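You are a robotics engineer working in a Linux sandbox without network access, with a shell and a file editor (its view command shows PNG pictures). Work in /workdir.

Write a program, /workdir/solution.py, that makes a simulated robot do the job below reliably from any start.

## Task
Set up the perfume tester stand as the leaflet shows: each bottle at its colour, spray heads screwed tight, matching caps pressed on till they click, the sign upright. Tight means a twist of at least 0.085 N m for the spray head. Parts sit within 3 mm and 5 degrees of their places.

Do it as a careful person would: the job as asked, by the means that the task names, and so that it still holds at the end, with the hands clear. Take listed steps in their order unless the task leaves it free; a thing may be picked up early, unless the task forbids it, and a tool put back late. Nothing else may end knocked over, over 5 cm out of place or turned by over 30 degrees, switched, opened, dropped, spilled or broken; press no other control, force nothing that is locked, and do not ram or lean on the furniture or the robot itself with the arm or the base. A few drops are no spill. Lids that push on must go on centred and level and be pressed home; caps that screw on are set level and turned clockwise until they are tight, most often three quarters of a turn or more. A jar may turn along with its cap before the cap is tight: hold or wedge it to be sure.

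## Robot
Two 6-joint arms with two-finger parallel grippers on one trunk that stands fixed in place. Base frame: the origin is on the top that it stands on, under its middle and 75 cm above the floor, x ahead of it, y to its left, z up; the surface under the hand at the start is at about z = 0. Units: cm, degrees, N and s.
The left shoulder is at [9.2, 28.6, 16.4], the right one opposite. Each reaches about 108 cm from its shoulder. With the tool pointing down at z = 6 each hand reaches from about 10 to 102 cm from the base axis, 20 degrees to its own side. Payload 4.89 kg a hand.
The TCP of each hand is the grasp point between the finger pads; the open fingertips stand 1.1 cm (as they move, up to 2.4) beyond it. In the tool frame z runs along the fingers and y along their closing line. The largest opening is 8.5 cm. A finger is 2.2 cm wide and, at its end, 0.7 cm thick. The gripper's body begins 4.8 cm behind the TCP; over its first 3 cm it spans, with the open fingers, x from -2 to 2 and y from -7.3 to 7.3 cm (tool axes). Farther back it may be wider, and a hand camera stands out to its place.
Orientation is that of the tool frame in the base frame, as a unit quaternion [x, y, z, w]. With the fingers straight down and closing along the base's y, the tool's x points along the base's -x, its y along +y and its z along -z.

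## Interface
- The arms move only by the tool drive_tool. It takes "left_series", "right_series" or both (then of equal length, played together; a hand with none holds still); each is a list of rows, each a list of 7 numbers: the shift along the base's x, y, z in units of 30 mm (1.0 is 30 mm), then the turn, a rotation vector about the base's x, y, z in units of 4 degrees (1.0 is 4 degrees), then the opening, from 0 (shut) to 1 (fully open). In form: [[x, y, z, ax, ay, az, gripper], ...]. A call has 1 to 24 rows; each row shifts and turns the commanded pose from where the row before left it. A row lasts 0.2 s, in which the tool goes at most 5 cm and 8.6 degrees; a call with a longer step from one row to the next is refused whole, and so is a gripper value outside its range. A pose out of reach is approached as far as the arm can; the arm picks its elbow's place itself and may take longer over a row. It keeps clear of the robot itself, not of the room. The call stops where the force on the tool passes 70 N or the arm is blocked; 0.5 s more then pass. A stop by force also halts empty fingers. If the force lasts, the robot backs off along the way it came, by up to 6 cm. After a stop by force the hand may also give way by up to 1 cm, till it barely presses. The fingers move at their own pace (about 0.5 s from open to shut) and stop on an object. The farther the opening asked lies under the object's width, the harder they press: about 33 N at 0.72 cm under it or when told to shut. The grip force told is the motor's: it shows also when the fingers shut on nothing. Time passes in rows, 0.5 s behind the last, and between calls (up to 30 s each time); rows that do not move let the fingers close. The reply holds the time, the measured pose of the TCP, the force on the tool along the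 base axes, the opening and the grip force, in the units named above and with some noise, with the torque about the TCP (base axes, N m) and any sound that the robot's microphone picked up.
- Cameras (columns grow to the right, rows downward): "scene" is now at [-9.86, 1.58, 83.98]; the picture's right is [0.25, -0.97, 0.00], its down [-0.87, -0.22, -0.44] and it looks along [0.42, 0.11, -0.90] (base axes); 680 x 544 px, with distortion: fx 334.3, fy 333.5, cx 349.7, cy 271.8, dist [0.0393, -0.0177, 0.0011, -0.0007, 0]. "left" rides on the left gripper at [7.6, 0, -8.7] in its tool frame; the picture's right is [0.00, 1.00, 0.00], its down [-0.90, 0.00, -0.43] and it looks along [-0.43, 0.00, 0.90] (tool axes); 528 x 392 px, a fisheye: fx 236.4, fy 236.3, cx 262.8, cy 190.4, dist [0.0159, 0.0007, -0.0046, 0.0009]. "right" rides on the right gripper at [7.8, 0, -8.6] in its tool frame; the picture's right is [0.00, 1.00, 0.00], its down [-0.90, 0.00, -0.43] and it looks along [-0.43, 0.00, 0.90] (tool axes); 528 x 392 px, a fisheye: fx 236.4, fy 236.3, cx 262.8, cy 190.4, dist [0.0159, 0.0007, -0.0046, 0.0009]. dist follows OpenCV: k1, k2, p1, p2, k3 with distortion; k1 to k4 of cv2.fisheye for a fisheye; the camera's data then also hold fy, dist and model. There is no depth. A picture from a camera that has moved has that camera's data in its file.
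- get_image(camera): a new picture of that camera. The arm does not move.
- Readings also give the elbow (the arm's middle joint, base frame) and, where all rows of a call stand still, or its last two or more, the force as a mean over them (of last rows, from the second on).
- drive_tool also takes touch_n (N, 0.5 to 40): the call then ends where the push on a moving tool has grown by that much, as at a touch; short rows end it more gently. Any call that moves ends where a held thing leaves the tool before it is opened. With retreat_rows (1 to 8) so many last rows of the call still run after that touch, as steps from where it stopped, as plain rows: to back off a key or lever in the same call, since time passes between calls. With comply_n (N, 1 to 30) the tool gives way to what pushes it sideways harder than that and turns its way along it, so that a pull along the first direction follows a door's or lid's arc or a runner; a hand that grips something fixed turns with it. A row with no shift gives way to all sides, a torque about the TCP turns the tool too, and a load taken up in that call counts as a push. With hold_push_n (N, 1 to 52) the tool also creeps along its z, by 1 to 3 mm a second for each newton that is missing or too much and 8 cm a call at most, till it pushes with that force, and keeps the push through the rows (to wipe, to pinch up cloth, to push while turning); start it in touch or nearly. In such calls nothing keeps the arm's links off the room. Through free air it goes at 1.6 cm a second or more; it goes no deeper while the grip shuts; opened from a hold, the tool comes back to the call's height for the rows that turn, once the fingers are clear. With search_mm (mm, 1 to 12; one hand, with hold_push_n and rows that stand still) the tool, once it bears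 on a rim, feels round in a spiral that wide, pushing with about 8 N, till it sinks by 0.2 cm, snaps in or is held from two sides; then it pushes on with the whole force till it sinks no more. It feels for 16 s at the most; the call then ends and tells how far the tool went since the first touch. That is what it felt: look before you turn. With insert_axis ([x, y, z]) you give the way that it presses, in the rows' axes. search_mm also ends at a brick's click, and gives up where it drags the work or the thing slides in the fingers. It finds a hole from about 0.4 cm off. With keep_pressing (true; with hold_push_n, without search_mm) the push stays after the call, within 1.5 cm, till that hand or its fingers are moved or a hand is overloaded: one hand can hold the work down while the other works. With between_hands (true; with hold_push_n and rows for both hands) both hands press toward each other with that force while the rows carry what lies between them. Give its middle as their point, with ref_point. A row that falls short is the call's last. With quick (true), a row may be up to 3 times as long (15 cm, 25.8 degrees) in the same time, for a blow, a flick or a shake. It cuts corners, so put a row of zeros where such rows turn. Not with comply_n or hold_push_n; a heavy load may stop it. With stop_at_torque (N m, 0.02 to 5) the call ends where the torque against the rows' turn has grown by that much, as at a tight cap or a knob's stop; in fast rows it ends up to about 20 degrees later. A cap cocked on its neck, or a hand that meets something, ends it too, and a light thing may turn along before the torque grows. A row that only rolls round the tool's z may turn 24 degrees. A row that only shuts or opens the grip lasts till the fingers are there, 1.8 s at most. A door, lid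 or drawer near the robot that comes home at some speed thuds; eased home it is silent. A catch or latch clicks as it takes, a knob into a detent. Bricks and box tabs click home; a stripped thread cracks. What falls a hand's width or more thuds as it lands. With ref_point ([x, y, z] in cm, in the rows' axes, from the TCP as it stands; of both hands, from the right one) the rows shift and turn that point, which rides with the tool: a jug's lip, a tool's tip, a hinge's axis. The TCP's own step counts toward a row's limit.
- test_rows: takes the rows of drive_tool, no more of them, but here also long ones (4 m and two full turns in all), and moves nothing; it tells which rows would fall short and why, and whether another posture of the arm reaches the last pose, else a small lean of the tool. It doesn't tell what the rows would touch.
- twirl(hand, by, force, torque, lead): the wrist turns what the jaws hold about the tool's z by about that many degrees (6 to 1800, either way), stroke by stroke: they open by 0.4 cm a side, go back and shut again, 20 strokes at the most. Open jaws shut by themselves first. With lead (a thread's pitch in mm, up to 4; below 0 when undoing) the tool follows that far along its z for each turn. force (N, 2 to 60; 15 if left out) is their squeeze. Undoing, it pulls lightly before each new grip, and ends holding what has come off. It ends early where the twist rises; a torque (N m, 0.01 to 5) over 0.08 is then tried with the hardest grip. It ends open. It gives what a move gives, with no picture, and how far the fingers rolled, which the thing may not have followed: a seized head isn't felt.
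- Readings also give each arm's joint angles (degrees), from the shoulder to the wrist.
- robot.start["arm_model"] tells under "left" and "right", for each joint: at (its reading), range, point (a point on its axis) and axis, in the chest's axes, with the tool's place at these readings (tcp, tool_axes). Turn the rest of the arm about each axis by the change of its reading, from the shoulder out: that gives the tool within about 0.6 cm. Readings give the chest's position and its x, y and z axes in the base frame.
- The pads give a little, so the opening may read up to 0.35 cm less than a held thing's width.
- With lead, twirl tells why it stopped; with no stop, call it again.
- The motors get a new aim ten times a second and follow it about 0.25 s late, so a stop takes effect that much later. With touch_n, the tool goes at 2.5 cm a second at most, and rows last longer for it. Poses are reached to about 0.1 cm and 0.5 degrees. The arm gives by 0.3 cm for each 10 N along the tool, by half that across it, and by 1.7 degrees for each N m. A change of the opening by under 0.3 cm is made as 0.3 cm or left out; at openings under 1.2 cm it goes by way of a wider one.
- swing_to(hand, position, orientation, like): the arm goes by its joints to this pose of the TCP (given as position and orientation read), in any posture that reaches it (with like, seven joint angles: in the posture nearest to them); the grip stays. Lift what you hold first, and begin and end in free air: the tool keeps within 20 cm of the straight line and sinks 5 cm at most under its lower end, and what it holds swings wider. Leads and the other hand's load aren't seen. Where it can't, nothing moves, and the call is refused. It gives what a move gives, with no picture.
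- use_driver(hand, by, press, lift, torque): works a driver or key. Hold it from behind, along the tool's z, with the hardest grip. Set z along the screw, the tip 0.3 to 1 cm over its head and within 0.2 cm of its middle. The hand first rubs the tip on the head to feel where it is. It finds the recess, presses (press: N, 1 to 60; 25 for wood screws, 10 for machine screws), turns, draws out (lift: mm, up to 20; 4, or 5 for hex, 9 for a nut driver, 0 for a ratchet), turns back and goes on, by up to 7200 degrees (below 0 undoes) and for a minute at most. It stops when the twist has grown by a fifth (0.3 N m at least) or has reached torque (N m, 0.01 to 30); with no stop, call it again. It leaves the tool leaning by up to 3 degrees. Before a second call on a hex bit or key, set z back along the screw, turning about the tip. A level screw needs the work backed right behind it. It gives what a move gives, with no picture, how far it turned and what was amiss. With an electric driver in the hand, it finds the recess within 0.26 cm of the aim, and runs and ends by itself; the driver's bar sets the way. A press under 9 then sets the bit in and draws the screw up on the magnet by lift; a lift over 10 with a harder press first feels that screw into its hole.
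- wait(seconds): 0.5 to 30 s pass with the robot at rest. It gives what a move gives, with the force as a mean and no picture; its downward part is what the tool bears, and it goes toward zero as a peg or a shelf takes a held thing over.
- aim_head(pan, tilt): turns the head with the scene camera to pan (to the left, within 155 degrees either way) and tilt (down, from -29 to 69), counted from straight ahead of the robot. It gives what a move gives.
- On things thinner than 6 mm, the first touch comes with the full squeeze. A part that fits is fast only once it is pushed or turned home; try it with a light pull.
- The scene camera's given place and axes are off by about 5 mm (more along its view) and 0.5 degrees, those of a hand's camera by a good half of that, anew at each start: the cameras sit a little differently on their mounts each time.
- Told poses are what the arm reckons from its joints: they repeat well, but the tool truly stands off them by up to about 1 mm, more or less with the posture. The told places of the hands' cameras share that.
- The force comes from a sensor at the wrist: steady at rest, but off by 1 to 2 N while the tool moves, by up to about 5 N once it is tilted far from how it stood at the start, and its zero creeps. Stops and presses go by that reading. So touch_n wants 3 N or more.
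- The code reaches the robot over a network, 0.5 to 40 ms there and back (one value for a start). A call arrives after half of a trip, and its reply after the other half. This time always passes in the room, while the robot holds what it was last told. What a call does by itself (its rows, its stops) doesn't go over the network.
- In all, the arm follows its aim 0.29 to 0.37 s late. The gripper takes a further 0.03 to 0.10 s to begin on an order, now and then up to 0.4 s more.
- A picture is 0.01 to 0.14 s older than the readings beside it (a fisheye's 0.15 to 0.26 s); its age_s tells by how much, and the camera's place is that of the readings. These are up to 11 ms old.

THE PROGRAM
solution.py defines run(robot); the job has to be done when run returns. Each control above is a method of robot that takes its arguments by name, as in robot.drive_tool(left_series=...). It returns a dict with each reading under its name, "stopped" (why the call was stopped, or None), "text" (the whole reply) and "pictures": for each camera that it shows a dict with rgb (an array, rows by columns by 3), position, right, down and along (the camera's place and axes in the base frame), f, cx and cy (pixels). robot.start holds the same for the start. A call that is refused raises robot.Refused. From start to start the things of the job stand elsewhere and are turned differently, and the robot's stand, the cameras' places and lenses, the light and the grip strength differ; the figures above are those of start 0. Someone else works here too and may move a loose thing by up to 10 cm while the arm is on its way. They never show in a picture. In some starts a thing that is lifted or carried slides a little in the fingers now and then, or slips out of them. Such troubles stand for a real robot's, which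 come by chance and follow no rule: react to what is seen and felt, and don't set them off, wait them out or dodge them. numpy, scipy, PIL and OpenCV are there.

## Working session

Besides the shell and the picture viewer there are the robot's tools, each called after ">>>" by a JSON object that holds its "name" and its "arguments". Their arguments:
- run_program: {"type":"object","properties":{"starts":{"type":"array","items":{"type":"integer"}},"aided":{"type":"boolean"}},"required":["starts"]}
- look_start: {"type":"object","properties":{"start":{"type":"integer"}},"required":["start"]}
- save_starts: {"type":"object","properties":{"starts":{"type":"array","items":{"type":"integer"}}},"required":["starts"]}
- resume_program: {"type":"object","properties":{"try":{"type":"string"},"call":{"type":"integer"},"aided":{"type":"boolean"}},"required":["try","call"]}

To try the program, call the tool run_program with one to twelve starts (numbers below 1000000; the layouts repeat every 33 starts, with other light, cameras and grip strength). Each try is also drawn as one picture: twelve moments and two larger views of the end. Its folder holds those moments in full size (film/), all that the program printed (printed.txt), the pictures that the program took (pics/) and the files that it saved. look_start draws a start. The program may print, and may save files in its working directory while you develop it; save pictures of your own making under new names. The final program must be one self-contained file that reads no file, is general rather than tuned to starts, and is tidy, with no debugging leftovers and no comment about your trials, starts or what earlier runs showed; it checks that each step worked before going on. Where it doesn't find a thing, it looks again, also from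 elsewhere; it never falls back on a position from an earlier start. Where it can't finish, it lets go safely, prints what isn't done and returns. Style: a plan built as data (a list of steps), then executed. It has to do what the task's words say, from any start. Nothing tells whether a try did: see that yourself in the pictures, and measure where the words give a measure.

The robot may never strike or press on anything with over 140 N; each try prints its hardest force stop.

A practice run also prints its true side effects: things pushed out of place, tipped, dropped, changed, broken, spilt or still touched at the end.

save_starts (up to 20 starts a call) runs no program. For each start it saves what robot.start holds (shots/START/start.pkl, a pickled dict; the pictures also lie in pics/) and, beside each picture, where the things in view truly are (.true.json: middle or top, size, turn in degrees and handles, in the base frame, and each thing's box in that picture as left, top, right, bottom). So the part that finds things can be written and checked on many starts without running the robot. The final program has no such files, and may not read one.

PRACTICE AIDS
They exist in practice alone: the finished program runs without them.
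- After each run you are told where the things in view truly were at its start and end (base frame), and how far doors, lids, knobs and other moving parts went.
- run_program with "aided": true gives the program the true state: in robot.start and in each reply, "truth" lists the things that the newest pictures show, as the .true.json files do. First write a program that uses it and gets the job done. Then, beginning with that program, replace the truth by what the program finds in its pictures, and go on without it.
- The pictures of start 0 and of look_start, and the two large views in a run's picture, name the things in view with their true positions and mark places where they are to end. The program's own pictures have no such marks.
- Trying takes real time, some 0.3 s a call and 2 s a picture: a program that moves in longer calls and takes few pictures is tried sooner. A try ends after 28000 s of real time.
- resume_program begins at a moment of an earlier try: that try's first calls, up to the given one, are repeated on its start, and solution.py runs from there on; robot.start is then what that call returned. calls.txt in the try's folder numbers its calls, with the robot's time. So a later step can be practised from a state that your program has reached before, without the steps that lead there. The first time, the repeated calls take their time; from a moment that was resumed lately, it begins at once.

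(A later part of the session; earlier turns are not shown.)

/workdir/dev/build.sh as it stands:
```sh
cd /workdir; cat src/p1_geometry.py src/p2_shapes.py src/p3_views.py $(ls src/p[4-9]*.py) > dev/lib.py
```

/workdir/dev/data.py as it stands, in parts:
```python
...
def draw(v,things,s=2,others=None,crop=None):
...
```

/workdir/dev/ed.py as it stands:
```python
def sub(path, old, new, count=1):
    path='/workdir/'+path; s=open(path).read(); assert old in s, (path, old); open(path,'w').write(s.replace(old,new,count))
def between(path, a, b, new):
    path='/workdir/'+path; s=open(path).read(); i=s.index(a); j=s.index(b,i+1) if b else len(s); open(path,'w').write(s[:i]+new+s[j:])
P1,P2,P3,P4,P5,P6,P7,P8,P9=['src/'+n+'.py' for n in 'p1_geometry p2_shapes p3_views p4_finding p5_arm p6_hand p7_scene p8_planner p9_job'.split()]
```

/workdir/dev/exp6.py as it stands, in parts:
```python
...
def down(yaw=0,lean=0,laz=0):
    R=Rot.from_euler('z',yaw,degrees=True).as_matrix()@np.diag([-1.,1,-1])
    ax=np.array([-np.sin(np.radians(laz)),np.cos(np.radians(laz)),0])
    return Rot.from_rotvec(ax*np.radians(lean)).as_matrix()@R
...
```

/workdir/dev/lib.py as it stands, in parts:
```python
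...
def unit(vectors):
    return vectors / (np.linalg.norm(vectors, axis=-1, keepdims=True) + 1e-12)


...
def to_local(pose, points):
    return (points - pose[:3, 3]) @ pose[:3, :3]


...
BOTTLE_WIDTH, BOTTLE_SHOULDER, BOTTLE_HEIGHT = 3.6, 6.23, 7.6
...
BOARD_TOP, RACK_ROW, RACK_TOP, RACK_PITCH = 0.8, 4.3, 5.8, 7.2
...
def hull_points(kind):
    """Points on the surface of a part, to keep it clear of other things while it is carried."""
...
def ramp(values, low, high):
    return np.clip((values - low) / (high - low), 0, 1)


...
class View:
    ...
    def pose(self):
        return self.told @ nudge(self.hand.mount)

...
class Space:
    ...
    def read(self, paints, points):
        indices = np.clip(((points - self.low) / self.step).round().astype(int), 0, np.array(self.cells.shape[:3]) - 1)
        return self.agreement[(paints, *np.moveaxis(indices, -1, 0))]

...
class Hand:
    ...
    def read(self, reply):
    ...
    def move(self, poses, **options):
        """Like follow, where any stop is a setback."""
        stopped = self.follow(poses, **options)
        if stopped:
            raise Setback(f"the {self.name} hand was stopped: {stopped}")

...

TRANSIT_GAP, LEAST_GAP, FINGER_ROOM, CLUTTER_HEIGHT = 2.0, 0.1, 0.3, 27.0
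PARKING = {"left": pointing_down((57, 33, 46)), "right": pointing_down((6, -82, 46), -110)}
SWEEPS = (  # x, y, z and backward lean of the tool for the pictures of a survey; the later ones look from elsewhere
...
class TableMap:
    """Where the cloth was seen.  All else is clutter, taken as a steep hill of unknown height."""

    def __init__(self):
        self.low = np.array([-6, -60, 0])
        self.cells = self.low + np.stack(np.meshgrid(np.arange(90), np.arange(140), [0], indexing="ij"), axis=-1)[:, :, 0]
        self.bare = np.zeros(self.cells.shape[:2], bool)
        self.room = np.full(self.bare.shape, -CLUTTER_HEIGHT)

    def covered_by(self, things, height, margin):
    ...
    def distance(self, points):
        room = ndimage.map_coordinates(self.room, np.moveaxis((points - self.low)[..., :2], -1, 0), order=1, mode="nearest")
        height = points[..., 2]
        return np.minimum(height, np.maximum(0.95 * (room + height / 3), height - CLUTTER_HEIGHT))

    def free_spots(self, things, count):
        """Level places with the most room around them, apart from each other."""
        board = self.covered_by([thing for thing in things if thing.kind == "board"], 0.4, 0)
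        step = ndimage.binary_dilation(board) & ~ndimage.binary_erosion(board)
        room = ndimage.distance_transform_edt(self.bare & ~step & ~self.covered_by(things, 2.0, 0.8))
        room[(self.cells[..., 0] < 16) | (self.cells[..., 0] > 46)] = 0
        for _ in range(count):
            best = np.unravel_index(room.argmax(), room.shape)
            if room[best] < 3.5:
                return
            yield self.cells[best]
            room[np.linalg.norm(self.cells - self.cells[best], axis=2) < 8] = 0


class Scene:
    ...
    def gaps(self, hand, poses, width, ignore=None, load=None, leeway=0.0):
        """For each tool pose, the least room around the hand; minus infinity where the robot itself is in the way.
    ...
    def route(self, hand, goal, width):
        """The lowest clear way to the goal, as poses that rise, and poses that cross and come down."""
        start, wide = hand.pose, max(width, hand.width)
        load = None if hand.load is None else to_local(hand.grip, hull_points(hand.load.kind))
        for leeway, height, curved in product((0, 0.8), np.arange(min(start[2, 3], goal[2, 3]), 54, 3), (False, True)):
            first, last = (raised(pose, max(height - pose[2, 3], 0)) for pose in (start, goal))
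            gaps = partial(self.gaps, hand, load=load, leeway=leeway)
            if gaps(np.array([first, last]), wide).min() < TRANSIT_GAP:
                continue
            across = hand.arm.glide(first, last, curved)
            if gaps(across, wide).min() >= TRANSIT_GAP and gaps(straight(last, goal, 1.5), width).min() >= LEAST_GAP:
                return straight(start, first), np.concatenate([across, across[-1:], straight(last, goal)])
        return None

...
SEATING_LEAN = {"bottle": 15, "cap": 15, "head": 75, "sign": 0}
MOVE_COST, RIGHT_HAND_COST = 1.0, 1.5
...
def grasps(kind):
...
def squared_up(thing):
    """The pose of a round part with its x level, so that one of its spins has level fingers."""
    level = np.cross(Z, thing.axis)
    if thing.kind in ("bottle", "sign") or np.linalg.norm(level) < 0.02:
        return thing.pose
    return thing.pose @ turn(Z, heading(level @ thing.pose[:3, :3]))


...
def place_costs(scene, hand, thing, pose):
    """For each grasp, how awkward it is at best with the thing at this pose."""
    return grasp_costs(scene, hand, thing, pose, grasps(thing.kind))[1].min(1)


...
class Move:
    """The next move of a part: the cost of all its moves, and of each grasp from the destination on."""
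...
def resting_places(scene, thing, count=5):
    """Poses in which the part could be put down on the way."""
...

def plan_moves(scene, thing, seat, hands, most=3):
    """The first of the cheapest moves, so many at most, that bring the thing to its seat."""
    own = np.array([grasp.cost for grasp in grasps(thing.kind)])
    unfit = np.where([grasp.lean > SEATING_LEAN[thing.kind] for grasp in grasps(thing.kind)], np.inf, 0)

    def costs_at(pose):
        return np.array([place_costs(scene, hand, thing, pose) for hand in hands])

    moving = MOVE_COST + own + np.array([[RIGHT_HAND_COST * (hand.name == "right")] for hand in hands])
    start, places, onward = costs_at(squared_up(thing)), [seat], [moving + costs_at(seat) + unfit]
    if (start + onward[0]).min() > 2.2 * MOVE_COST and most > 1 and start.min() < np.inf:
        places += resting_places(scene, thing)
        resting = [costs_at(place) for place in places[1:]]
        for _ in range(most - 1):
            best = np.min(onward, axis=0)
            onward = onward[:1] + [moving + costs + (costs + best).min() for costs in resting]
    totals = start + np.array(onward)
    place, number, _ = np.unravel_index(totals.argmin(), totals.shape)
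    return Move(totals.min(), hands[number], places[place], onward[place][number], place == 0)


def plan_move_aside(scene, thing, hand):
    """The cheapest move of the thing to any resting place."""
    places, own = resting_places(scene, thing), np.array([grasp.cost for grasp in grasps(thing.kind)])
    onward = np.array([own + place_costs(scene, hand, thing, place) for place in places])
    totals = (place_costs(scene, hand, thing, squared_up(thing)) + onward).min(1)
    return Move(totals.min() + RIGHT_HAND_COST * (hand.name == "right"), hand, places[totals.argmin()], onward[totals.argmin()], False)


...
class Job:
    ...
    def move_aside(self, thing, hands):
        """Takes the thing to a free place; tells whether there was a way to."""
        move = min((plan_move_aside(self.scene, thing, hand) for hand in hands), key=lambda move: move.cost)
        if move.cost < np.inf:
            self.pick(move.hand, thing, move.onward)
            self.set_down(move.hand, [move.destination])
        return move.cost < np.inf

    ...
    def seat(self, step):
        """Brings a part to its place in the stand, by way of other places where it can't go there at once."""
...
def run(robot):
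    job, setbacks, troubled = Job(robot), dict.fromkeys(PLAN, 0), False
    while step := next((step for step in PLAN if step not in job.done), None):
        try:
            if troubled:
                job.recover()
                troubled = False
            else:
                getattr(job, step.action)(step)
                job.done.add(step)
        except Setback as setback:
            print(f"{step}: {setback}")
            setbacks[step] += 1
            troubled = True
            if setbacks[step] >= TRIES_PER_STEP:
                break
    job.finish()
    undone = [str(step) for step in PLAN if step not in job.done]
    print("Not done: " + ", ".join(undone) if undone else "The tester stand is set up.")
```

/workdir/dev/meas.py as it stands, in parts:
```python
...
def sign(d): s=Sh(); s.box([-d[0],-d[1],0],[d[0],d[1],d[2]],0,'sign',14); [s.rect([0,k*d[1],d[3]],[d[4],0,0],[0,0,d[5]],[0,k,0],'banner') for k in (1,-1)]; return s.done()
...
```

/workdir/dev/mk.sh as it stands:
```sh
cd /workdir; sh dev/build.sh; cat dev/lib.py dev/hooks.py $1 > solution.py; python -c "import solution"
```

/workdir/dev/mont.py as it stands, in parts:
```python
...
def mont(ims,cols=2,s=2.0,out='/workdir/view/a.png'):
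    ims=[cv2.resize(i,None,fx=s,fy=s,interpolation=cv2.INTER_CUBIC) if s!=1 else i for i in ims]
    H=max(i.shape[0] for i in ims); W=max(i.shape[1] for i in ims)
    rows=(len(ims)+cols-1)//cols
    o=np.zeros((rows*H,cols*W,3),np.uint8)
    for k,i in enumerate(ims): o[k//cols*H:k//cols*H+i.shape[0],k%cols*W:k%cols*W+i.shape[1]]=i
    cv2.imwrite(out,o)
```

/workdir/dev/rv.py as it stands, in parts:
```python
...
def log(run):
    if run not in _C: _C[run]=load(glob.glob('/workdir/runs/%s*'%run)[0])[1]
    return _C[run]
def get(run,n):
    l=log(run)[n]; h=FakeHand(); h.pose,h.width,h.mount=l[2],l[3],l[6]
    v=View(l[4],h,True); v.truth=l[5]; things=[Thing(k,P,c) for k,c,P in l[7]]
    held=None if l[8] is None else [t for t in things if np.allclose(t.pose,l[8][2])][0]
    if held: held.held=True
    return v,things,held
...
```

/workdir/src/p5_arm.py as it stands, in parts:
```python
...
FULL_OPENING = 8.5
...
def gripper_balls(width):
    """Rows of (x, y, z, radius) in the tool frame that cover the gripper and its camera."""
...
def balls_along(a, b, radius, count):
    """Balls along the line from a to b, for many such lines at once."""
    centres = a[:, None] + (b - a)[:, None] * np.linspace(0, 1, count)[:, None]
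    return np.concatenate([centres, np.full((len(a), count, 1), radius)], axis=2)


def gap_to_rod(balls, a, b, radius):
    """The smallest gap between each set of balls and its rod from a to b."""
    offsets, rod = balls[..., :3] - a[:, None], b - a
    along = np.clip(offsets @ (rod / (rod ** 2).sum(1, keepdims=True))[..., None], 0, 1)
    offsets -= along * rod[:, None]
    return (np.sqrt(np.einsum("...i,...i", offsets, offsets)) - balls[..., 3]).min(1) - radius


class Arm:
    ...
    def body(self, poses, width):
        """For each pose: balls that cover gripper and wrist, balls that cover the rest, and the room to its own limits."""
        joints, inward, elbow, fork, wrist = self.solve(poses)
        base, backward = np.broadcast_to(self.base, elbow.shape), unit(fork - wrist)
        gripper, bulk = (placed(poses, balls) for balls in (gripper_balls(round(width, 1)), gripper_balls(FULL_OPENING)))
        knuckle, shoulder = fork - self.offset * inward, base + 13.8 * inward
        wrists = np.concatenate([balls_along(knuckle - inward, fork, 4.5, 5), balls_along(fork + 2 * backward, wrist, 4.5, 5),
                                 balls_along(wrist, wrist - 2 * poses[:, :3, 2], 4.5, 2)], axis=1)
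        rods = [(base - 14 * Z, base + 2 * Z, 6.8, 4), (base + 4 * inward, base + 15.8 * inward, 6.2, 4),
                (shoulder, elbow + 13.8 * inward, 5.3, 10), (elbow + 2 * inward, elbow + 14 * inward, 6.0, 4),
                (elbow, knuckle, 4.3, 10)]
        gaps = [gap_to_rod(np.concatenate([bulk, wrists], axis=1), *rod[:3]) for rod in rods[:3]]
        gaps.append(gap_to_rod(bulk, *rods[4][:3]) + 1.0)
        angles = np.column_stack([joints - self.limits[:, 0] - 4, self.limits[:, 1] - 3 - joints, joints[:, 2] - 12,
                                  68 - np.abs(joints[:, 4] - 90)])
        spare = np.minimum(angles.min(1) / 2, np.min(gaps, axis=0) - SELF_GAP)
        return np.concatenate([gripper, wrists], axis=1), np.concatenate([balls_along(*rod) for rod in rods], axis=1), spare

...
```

```bash
cd /workdir/dev; python - <<'EOF'
from ed import *
sub(P5,'''        gaps = [gap_to_rod(np.concatenate([bulk, wrists], axis=1), *rod[:3]) for rod in rods[:3]]
        gaps.append(gap_to_rod(bulk, *rods[4][:3]) + 1.0)
''','''        gaps = [gap_to_rod(np.concatenate([bulk, wrists], axis=1), *rod[:3]) for rod in rods[:3]]
        gaps.append(gap_to_rod(bulk, *rods[4][:3]) + 0.3)
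        links = np.concatenate([balls_along(*rod) for rod in rods], axis=1)
''')
sub(P5,'''        return np.concatenate([gripper, wrists], axis=1), np.concatenate([balls_along(*rod) for rod in rods], axis=1), spare''',
'''        return np.concatenate([gripper, wrists, links[:, -7:]], axis=1), links[:, :-7], spare''')
sub(P5,'balls that cover gripper and wrist, balls that cover the rest, and the room to its own limits.','balls that cover gripper, wrist and forearm, balls that cover the rest, and the room to its own limits.')
sub(P5,'"""For each pose: balls that cover gripper, wrist and forearm, balls that cover the rest, and the room to its own limits."""','"""For each pose: balls that cover the arm from the forearm on, balls for the rest, and the room to its own limits."""')
sub(P7,'''All else is clutter, taken as a steep hill of unknown height."""''','''All else is clutter, taken as a steep hill, and beyond the work area as a wall."""''')
sub(P7,'''        height = points[..., 2]
        return np.minimum(height, np.maximum(0.95 * (room + height / 3), height - CLUTTER_HEIGHT))''','''        height, slope = points[..., 2], ramp(WORK_AREA[1] - points[..., 0], -6, 0) / 3
        return np.minimum(height, np.maximum(0.95 * (room + slope * height), height - CLUTTER_HEIGHT))''')
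sub(P7,'''(self.cells[..., 0] < 16) | (self.cells[..., 0] > 46)''','''(self.cells[..., 0] < WORK_AREA[0]) | (self.cells[..., 0] > WORK_AREA[1])''')
sub(P7,'''PARKING = {''','''WORK_AREA = 16, 43  # along x
PARKING = {''')
between(P8,'def plan_moves(',None,'''def plan_moves(scene, thing, seat, hands):
    """The first of the cheapest moves, three at most, that bring the thing to its seat.

    With no seat given, the first move puts it aside, where it can be taken up well.
    """
    own = np.array([grasp.cost for grasp in grasps(thing.kind)])
    unfit = np.where([grasp.lean > SEATING_LEAN[thing.kind] for grasp in grasps(thing.kind)], np.inf, 0)

    def costs_at(pose):
        return np.array([place_costs(scene, hand, thing, pose) for hand in hands])

    aside, moving = seat is None, MOVE_COST + own + np.array([[RIGHT_HAND_COST * (hand.name == "right")] for hand in hands])
    start, places, onward = costs_at(squared_up(thing)), [seat], [moving + unfit + (0 if aside else costs_at(seat))]
    if (aside or (start + onward[0]).min() > 2.2 * MOVE_COST) and start.min() < np.inf:
        places += resting_places(scene, thing)
        resting = [costs_at(place) for place in places[1:]]
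        for _ in range(2):
            best = np.min(onward, axis=0)
            onward = onward[:1] + [moving + costs + (costs + best).min() for costs in resting]
    totals = start + np.array(onward)
    totals[0] += np.inf if aside else 0
    place, number, _ = np.unravel_index(totals.argmin(), totals.shape)
    return Move(totals.min(), hands[number], places[place], onward[place][number], place == 0)


''')
sub(P9,"move = min((plan_move_aside(self.scene, thing, hand) for hand in hands), key=lambda move: move.cost)","move = plan_moves(self.scene, thing, None, hands)")
EOF
sh build.sh; grep -A32 "seat the blue spray head t" ../runs/018_start68/trace.txt | head -34 | cut -c1-150; python rv.py 018_start68 34:head 35 36 37 38 39
```

```text
## seat the blue spray head t510/w719
   v30 spray head d [ 0.04 -0.03  0.  ] 0.4 s0.75 err [-0.1  -0.13 -0.02]
  take left spray head(31.50,25.07,1.98|90) lean 0/90 w3.0 o4.4 g[-1.4  1.9  6.1]
   v31 grip spray head d [-0.01  0.01 -0.04] [-0. -0.  0.] s0.43 err [ 0.01 -0.1   0.1 ]
   . 546.3 {'touch_n': 4} z3.15 F [0.4, 0.1, 0.1] row 6 (left): touch was asked; the commanded pose now lies o
  let go spray head(16.00,0.01,1.27|90)
   v32 spray head d [-0.04  0.03 -0.  ] 1.5 s0.69 err [-0.04 -0.07 -0.02]
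  take left spray head(15.96,0.03,1.18|90) lean 30/60 w2.4 o3.2 g[-1.7  0.   6.3]
   v33 grip spray head d [ 0.   -0.03 -0.02] [ 0.   0.1 -0.1] s0.74 err [-0.1  -0.03 -0.  ]
   v33 stand d [-0.06  0.07  0.  ] 0.1 s0.79 err [-0.24 -0.01  0.  ]
   v34 grip spray head d [0.01 0.   0.01] [ 0.  0. -0.] s0.72 err [-0.1  -0.03 -0.05]
   v34 stand d [-0.04 -0.03  0.  ] 0.0 s0.78 err [-0.28 -0.03  0.  ]
   . 590.2 {'touch_n': 5} z10.48 F [-0.2, 0.4, 1.6] row 23 (left): touch was asked; the commanded pose now lies 
   . 607.5 {'hold_push_n': 5, 'search_mm': 3} z10.21 F [0.9, -1.0, 4.3] the left went: [-0.13, 0.06, -0.27]
   v35 grip spray head d [-0.02 -0.03 -0.09] [ 0.   0.  -0.1] s0.71 err [-0.27 -0.17 -0.16]
   v35 stand d [ 0.02 -0.    0.  ] 0.0 s0.79 err [-0.26 -0.04  0.  ]
   v36 grip spray head d [-0.02  0.04 -0.06] [-0.  -0.1  0. ] s0.72 err [-0.39 -0.19 -0.04]
   v36 stand d [0.02 0.02 0.  ] 0.1 s0.82 err [-0.24 -0.02  0.  ]
   . 615.0 {'touch_n': 5} z14.89 F [-0.3, 0.4, 0.8] row 8 (left): touch was asked; the commanded pose now lies o
   . 630.2 {'hold_push_n': 5, 'search_mm': 3} z10.13 F [0.2, 0.2, 1.1] the left went: [-0.19, -0.21, -4.77] row 3 (left): it sank and bears again, or 
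   v37 grip spray head d [-0.01 -0.01 -0.04] [-0.  -0.1  0.2] s0.60 err [-0.41 -0.2  -0.13]
   v37 stand d [-0.03 -0.04  0.  ] 0.1 s0.79 err [-0.27 -0.05  0.  ]
   v38 grip spray head d [-0.    0.01  0.  ] [-0.  -0.1  0.2] s0.61 err [-0.36 -0.15 -0.07]
   v38 stand d [-0.02  0.03  0.  ] 0.1 s0.78 err [-0.28 -0.02  0.  ]
   . 637.8 {'touch_n': 5} z14.83 F [-0.6, 0.2, 1.7] row 8 (left): touch was asked; the commanded pose now lies o
   . 655.0 {'hold_push_n': 5, 'search_mm': 3} z14.81 F [-3.2, -0.4, 5.8] the left went: [0.17, 0.04, -0.01]
seat the blue spray head: the spray head won't go into its place
## surveyed t677/w988 v 46 missing [] sign 1 seated 6
   v46 grip spray head d [-0.17 -0.09  0.19] [ 0. -0. -0.] s0.71 err [-0.23 -0.07  0.02]
   . 687.2 {'touch_n': 4} z2.98 F [-0.4, -0.5, 1.0] row 7 (left): touch was asked; the commanded pose now lies o
  let go spray head(45.96,-13.97,1.16|90)
## surveyed t710/w1026 v 54 missing [] sign 1 seated 6
## seat the blue spray head t710/w1026
   v54 spray head d [ 0.07 -0.02 -0.  ] 0.2 s0.67 err [-0.17 -0.13 -0.04]
```

View /workdir/view/a.png

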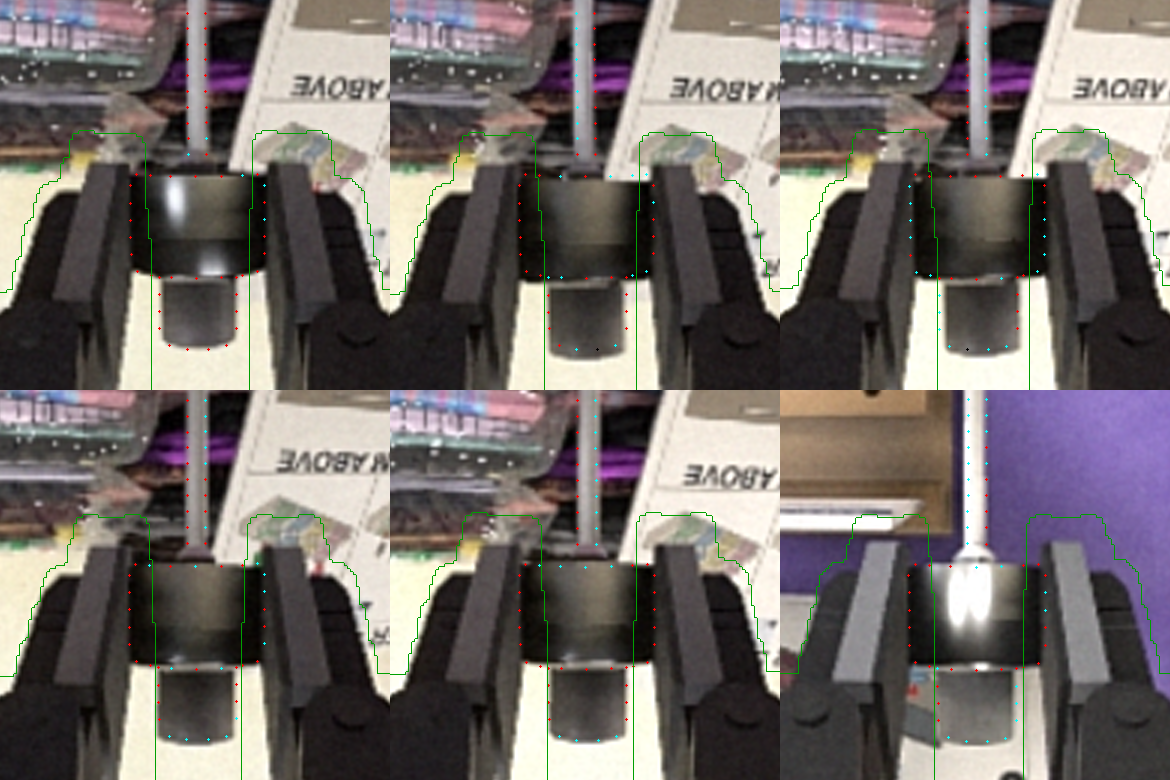

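```bash
cd /workdir/dev; cat > tmp.py <<'EOF'
from rv import *
import re
ims=[]
v,T,held=get('018_start68',34); ims.append(draw(v,[t for t in T if t.kind=='stand'],2,T)); mont(ims,1,1)
for f in sorted(glob.glob('/workdir/runs/01[78]*/trace.txt')):
    L=open(f).read().split('\n'); o=[]
    for i,l in enumerate(L):
        if re.search(r'v\d+ stand d',l) and 'grip spray head' in L[i-1] and 'grip' not in L[i+1]:
            e1,e2=[np.array(re.search(r'err \[(.*)\]',x)[1].split(),float) for x in (L[i-1],l)]
            take=[x for x in L[:i] if x.startswith('  take')][-1]; lean=re.search(r'lean \d+/(\d+)',take)[1]
            n=int(re.search(r'v(\d+)',l)[1]); P=log(f.split('/')[-2])[n][2]; fw=unit(P[:3,0]*(1,1,0))*np.sign(1 if lean=='0' else P[:2,0]@P[:2,2]); d=e2-e1
            o.append('%s%s:%+.2f,%+.2f%s'%(lean,'u' if P[2,0]>0.1 else 'd' if P[2,0]<-0.1 else '',d@fw,d@np.cross(Z,fw),'S' if any('search' in x for x in L[i+1:i+3]) else ''))
    print(f.split('/')[-2],*o)
EOF
python tmp.py
```

```text
017_start0 0:+0.00,+0.00 0:-0.01,-0.03 60d:+0.07,+0.02 60d:-0.15,-0.02S
017_start1 0:+0.06,+0.01 0:+0.11,-0.06S 0:+0.00,-0.03 60u:-0.03,-0.03
017_start2
017_start4 0:-0.07,+0.03 60d:-0.10,+0.05S 60d:-0.11,+0.05 45d:+0.11,-0.00
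017_start7 0:-0.05,+0.02 0:+0.08,-0.04 60d:-0.27,-0.01S 60d:+0.13,+0.03
017_start9 0:-0.04,+0.00 60d:-0.03,-0.02
018_start12 0:+0.07,-0.08 0:+0.06,-0.05 30d:-0.08,+0.09 60d:-0.26,-0.02S
018_start14 0:+0.04,+0.00
018_start23 0:+0.09,+0.02 60u:-0.05,-0.05 60u:-0.02,+0.01 60u:-0.06,-0.05
018_start67 0:+0.06,+0.02 0:+0.14,+0.00 0:-0.02,+0.02 60d:-0.04,+0.00
018_start68 0:+0.19,+0.04 60d:+0.03,-0.01S 60d:-0.16,+0.07S 60d:+0.21,+0.09S 60d:+0.13,+0.08S 60d:-0.07,+0.12
018_start75 0:+0.05,-0.05 30d:-0.23,-0.02 60d:+0.35,+0.06S
```

View /workdir/view/a.png

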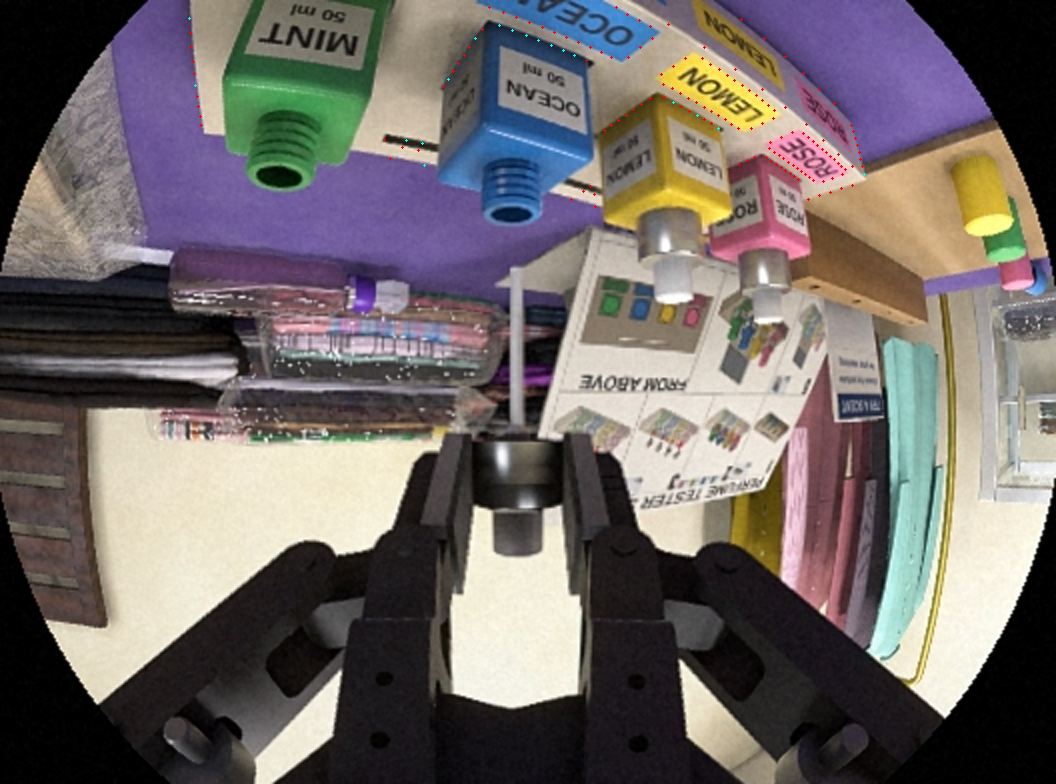

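```bash
cd /workdir/dev; python - <<'EOF'
from ed import *
sub(P8,'''    unfit = np.where([grasp.lean > SEATING_LEAN[thing.kind] for grasp in grasps(thing.kind)], np.inf, 0)
''','''    unfit = np.array([np.inf if grasp.lean > SEATING_LEAN[thing.kind] else max(-grasp.pose[2, 0], 0)  # the camera aims best from above
                      for grasp in grasps(thing.kind)])
''')
sub(P7,'''        """The lowest clear way to the goal, as poses that rise, and poses that cross and come down."""
        start, wide = hand.pose, max(width, hand.width)
        load = None if hand.load is None else to_local(hand.grip, hull_points(hand.load.kind))
        for leeway, height, curved in product((0, 0.8), np.arange(min(start[2, 3], goal[2, 3]), 54, 3), (False, True)):
''','''        """The lowest clear way to the goal, as poses that rise, and poses that cross and come down.

        A long way stays over the height of any part, as one may have been moved into it.
        """
        start, wide = hand.pose, max(width, hand.width)
        load = np.zeros((0, 3)) if hand.load is None else to_local(hand.grip, hull_points(hand.load.kind))
        lowest = min(start[2, 3], goal[2, 3])
        if np.linalg.norm((goal - start)[:2, 3]) > 8:
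            points = np.vstack([load, gripper_balls(FULL_OPENING)[:, :3]])
            lowest = max(lowest, PART_HEIGHT + TRANSIT_GAP - min((points @ pose[2, :3]).min() for pose in (start, goal)))
        for leeway, height, curved in product((0, 0.6), np.arange(lowest, 54, 3), (False, True)):
''')
sub(P7,"TRANSIT_GAP, LEAST_GAP, FINGER_ROOM, CLUTTER_HEIGHT = 2.0, 0.1, 0.3, 27.0","TRANSIT_GAP, LEAST_GAP, FINGER_ROOM = 2.0, 0.1, 0.3\nPART_HEIGHT, CLUTTER_HEIGHT = BOARD_TOP + BOTTLE_HEIGHT, 28.0")
sub(P9,"        except Setback as setback:\n            print","        except (Setback, ValueError) as setback:\n            print")
EOF
sh build.sh; export OMP_NUM_THREADS=1; (python t_plan.py 017_start2 12,0 17,0 28,0 10,0 13,0 20,0 23,0 24,0 > plan_a.txt 2>&1 &) ; timeout 570 python t_plan.py 018_start75 018_start14 11,0 32,0 21,0 0,0 4,0 3,0 > plan_b.txt 2>&1; cat plan_a.txt plan_b.txt
```

```text
017_start2  Be6.7>90 B/45:2.9>0 H/90:4.0>90 H/60:2.6 He4.4>90 H/45:2.6 He4.4>90 H/45:2.6 Ce5.7>90 C/60:2.9>0 77s
12,0  He4.4>90 H/60:2.6 He4.8>90 H/60:2.6 Ce5.9>90 C/45:2.9>0 47s
17,0  B/135:5.2>90 B/60:2.9>0 H/75:4.2>90 H/60:2.6 H/0:2.3 He4.4>90 H/60:2.6 Ce5.9>90 C/60:2.9>0 54s
28,0  H/105:4.3>90 H/60:2.6 He4.4>90 H/60:2.6 H/75:5.1>90 H/60:2.6 Ce5.7>90 C/30:2.9>0 57s
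10,0  B/75:5.4>90 B/45:2.9>0 H/105:4.3>90 H/60:2.6 He4.5>90 H/60:2.6 HE8.1>90 H/45:2.6 C/90:5.0>90 C/45:2.9>0 87s
13,0  B/105:4.6>90 B/45:2.9>0 He4.4>90 H/60:2.6 He4.8>90 H/60:2.6 C/90:4.9>90 C/30:2.9>0 53s
20,0  RB/120:6.4>90 B/60:2.9>0 H/75:4.3>90 H/60:2.6 He5.5>90 H/60:2.6 room[spray head] SIGN( He4.3>90) H/60:2.6 54s
018_start75  He4.4>90 H/60:2.6 room[spray head] SIGN( HE4.3>90 HE4.6>90) H/60:3.5 H/60:2.6 61s
018_start14  H/90:4.0>90 H/60:2.6 He6.3>90 H/60:2.6 room[spray head] SIGN( HE4.7>90) H/90:4.0>90 H/60:2.6 C/60:2.9>0 81s
11,0  H/90:4.4>90 H/60:2.6 room[spray head] SIGN( HE5.3>90 HE6.1>90) H/60:3.5 H/60:2.6 56s
32,0  He4.4>90 H/60:2.6 H/75:5.4>90 H/60:2.6 room[spray head] SIGN( HE5.5>90) H/60:2.6 52s
21,0  H/105:4.3>90 H/60:2.6 He4.5>90 H/60:2.6 He4.6>90 H/45:2.6 room[spray head] SIGN( HE5.2>90) H/60:2.6 82s
0,0  H/60:2.5 He4.4>90 H/60:2.6 33s
4,0  H/90:4.1>90 H/60:2.6 He4.5>90 H/60:2.6 He5.3>90 H/45:2.6 52s
3,0  He4.6>90 H/60:2.6 He4.8>90 H/60:2.6 HE6.8>90 H/60:2.6 64s
```

```bash
cd /workdir; sleep 45; tail -2 dev/plan_a.txt; sh dev/mk.sh; rm -f runs/01[0-6]*/log.pkl; df -h /workdir | tail -1
```

```text
23,0  B/75:4.5>90 B/45:2.9>0 He4.4>90 H/60:2.6 He4.4>90 H/60:2.6 He4.4>90 H/60:2.6 54s
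24,0  He4.6>90 H/60:2.6 He5.5>90 H/60:2.6 C/90:4.1>90 C/45:2.9>0 41s
/dev/vda        252G  2.8G   79G   4% /
```

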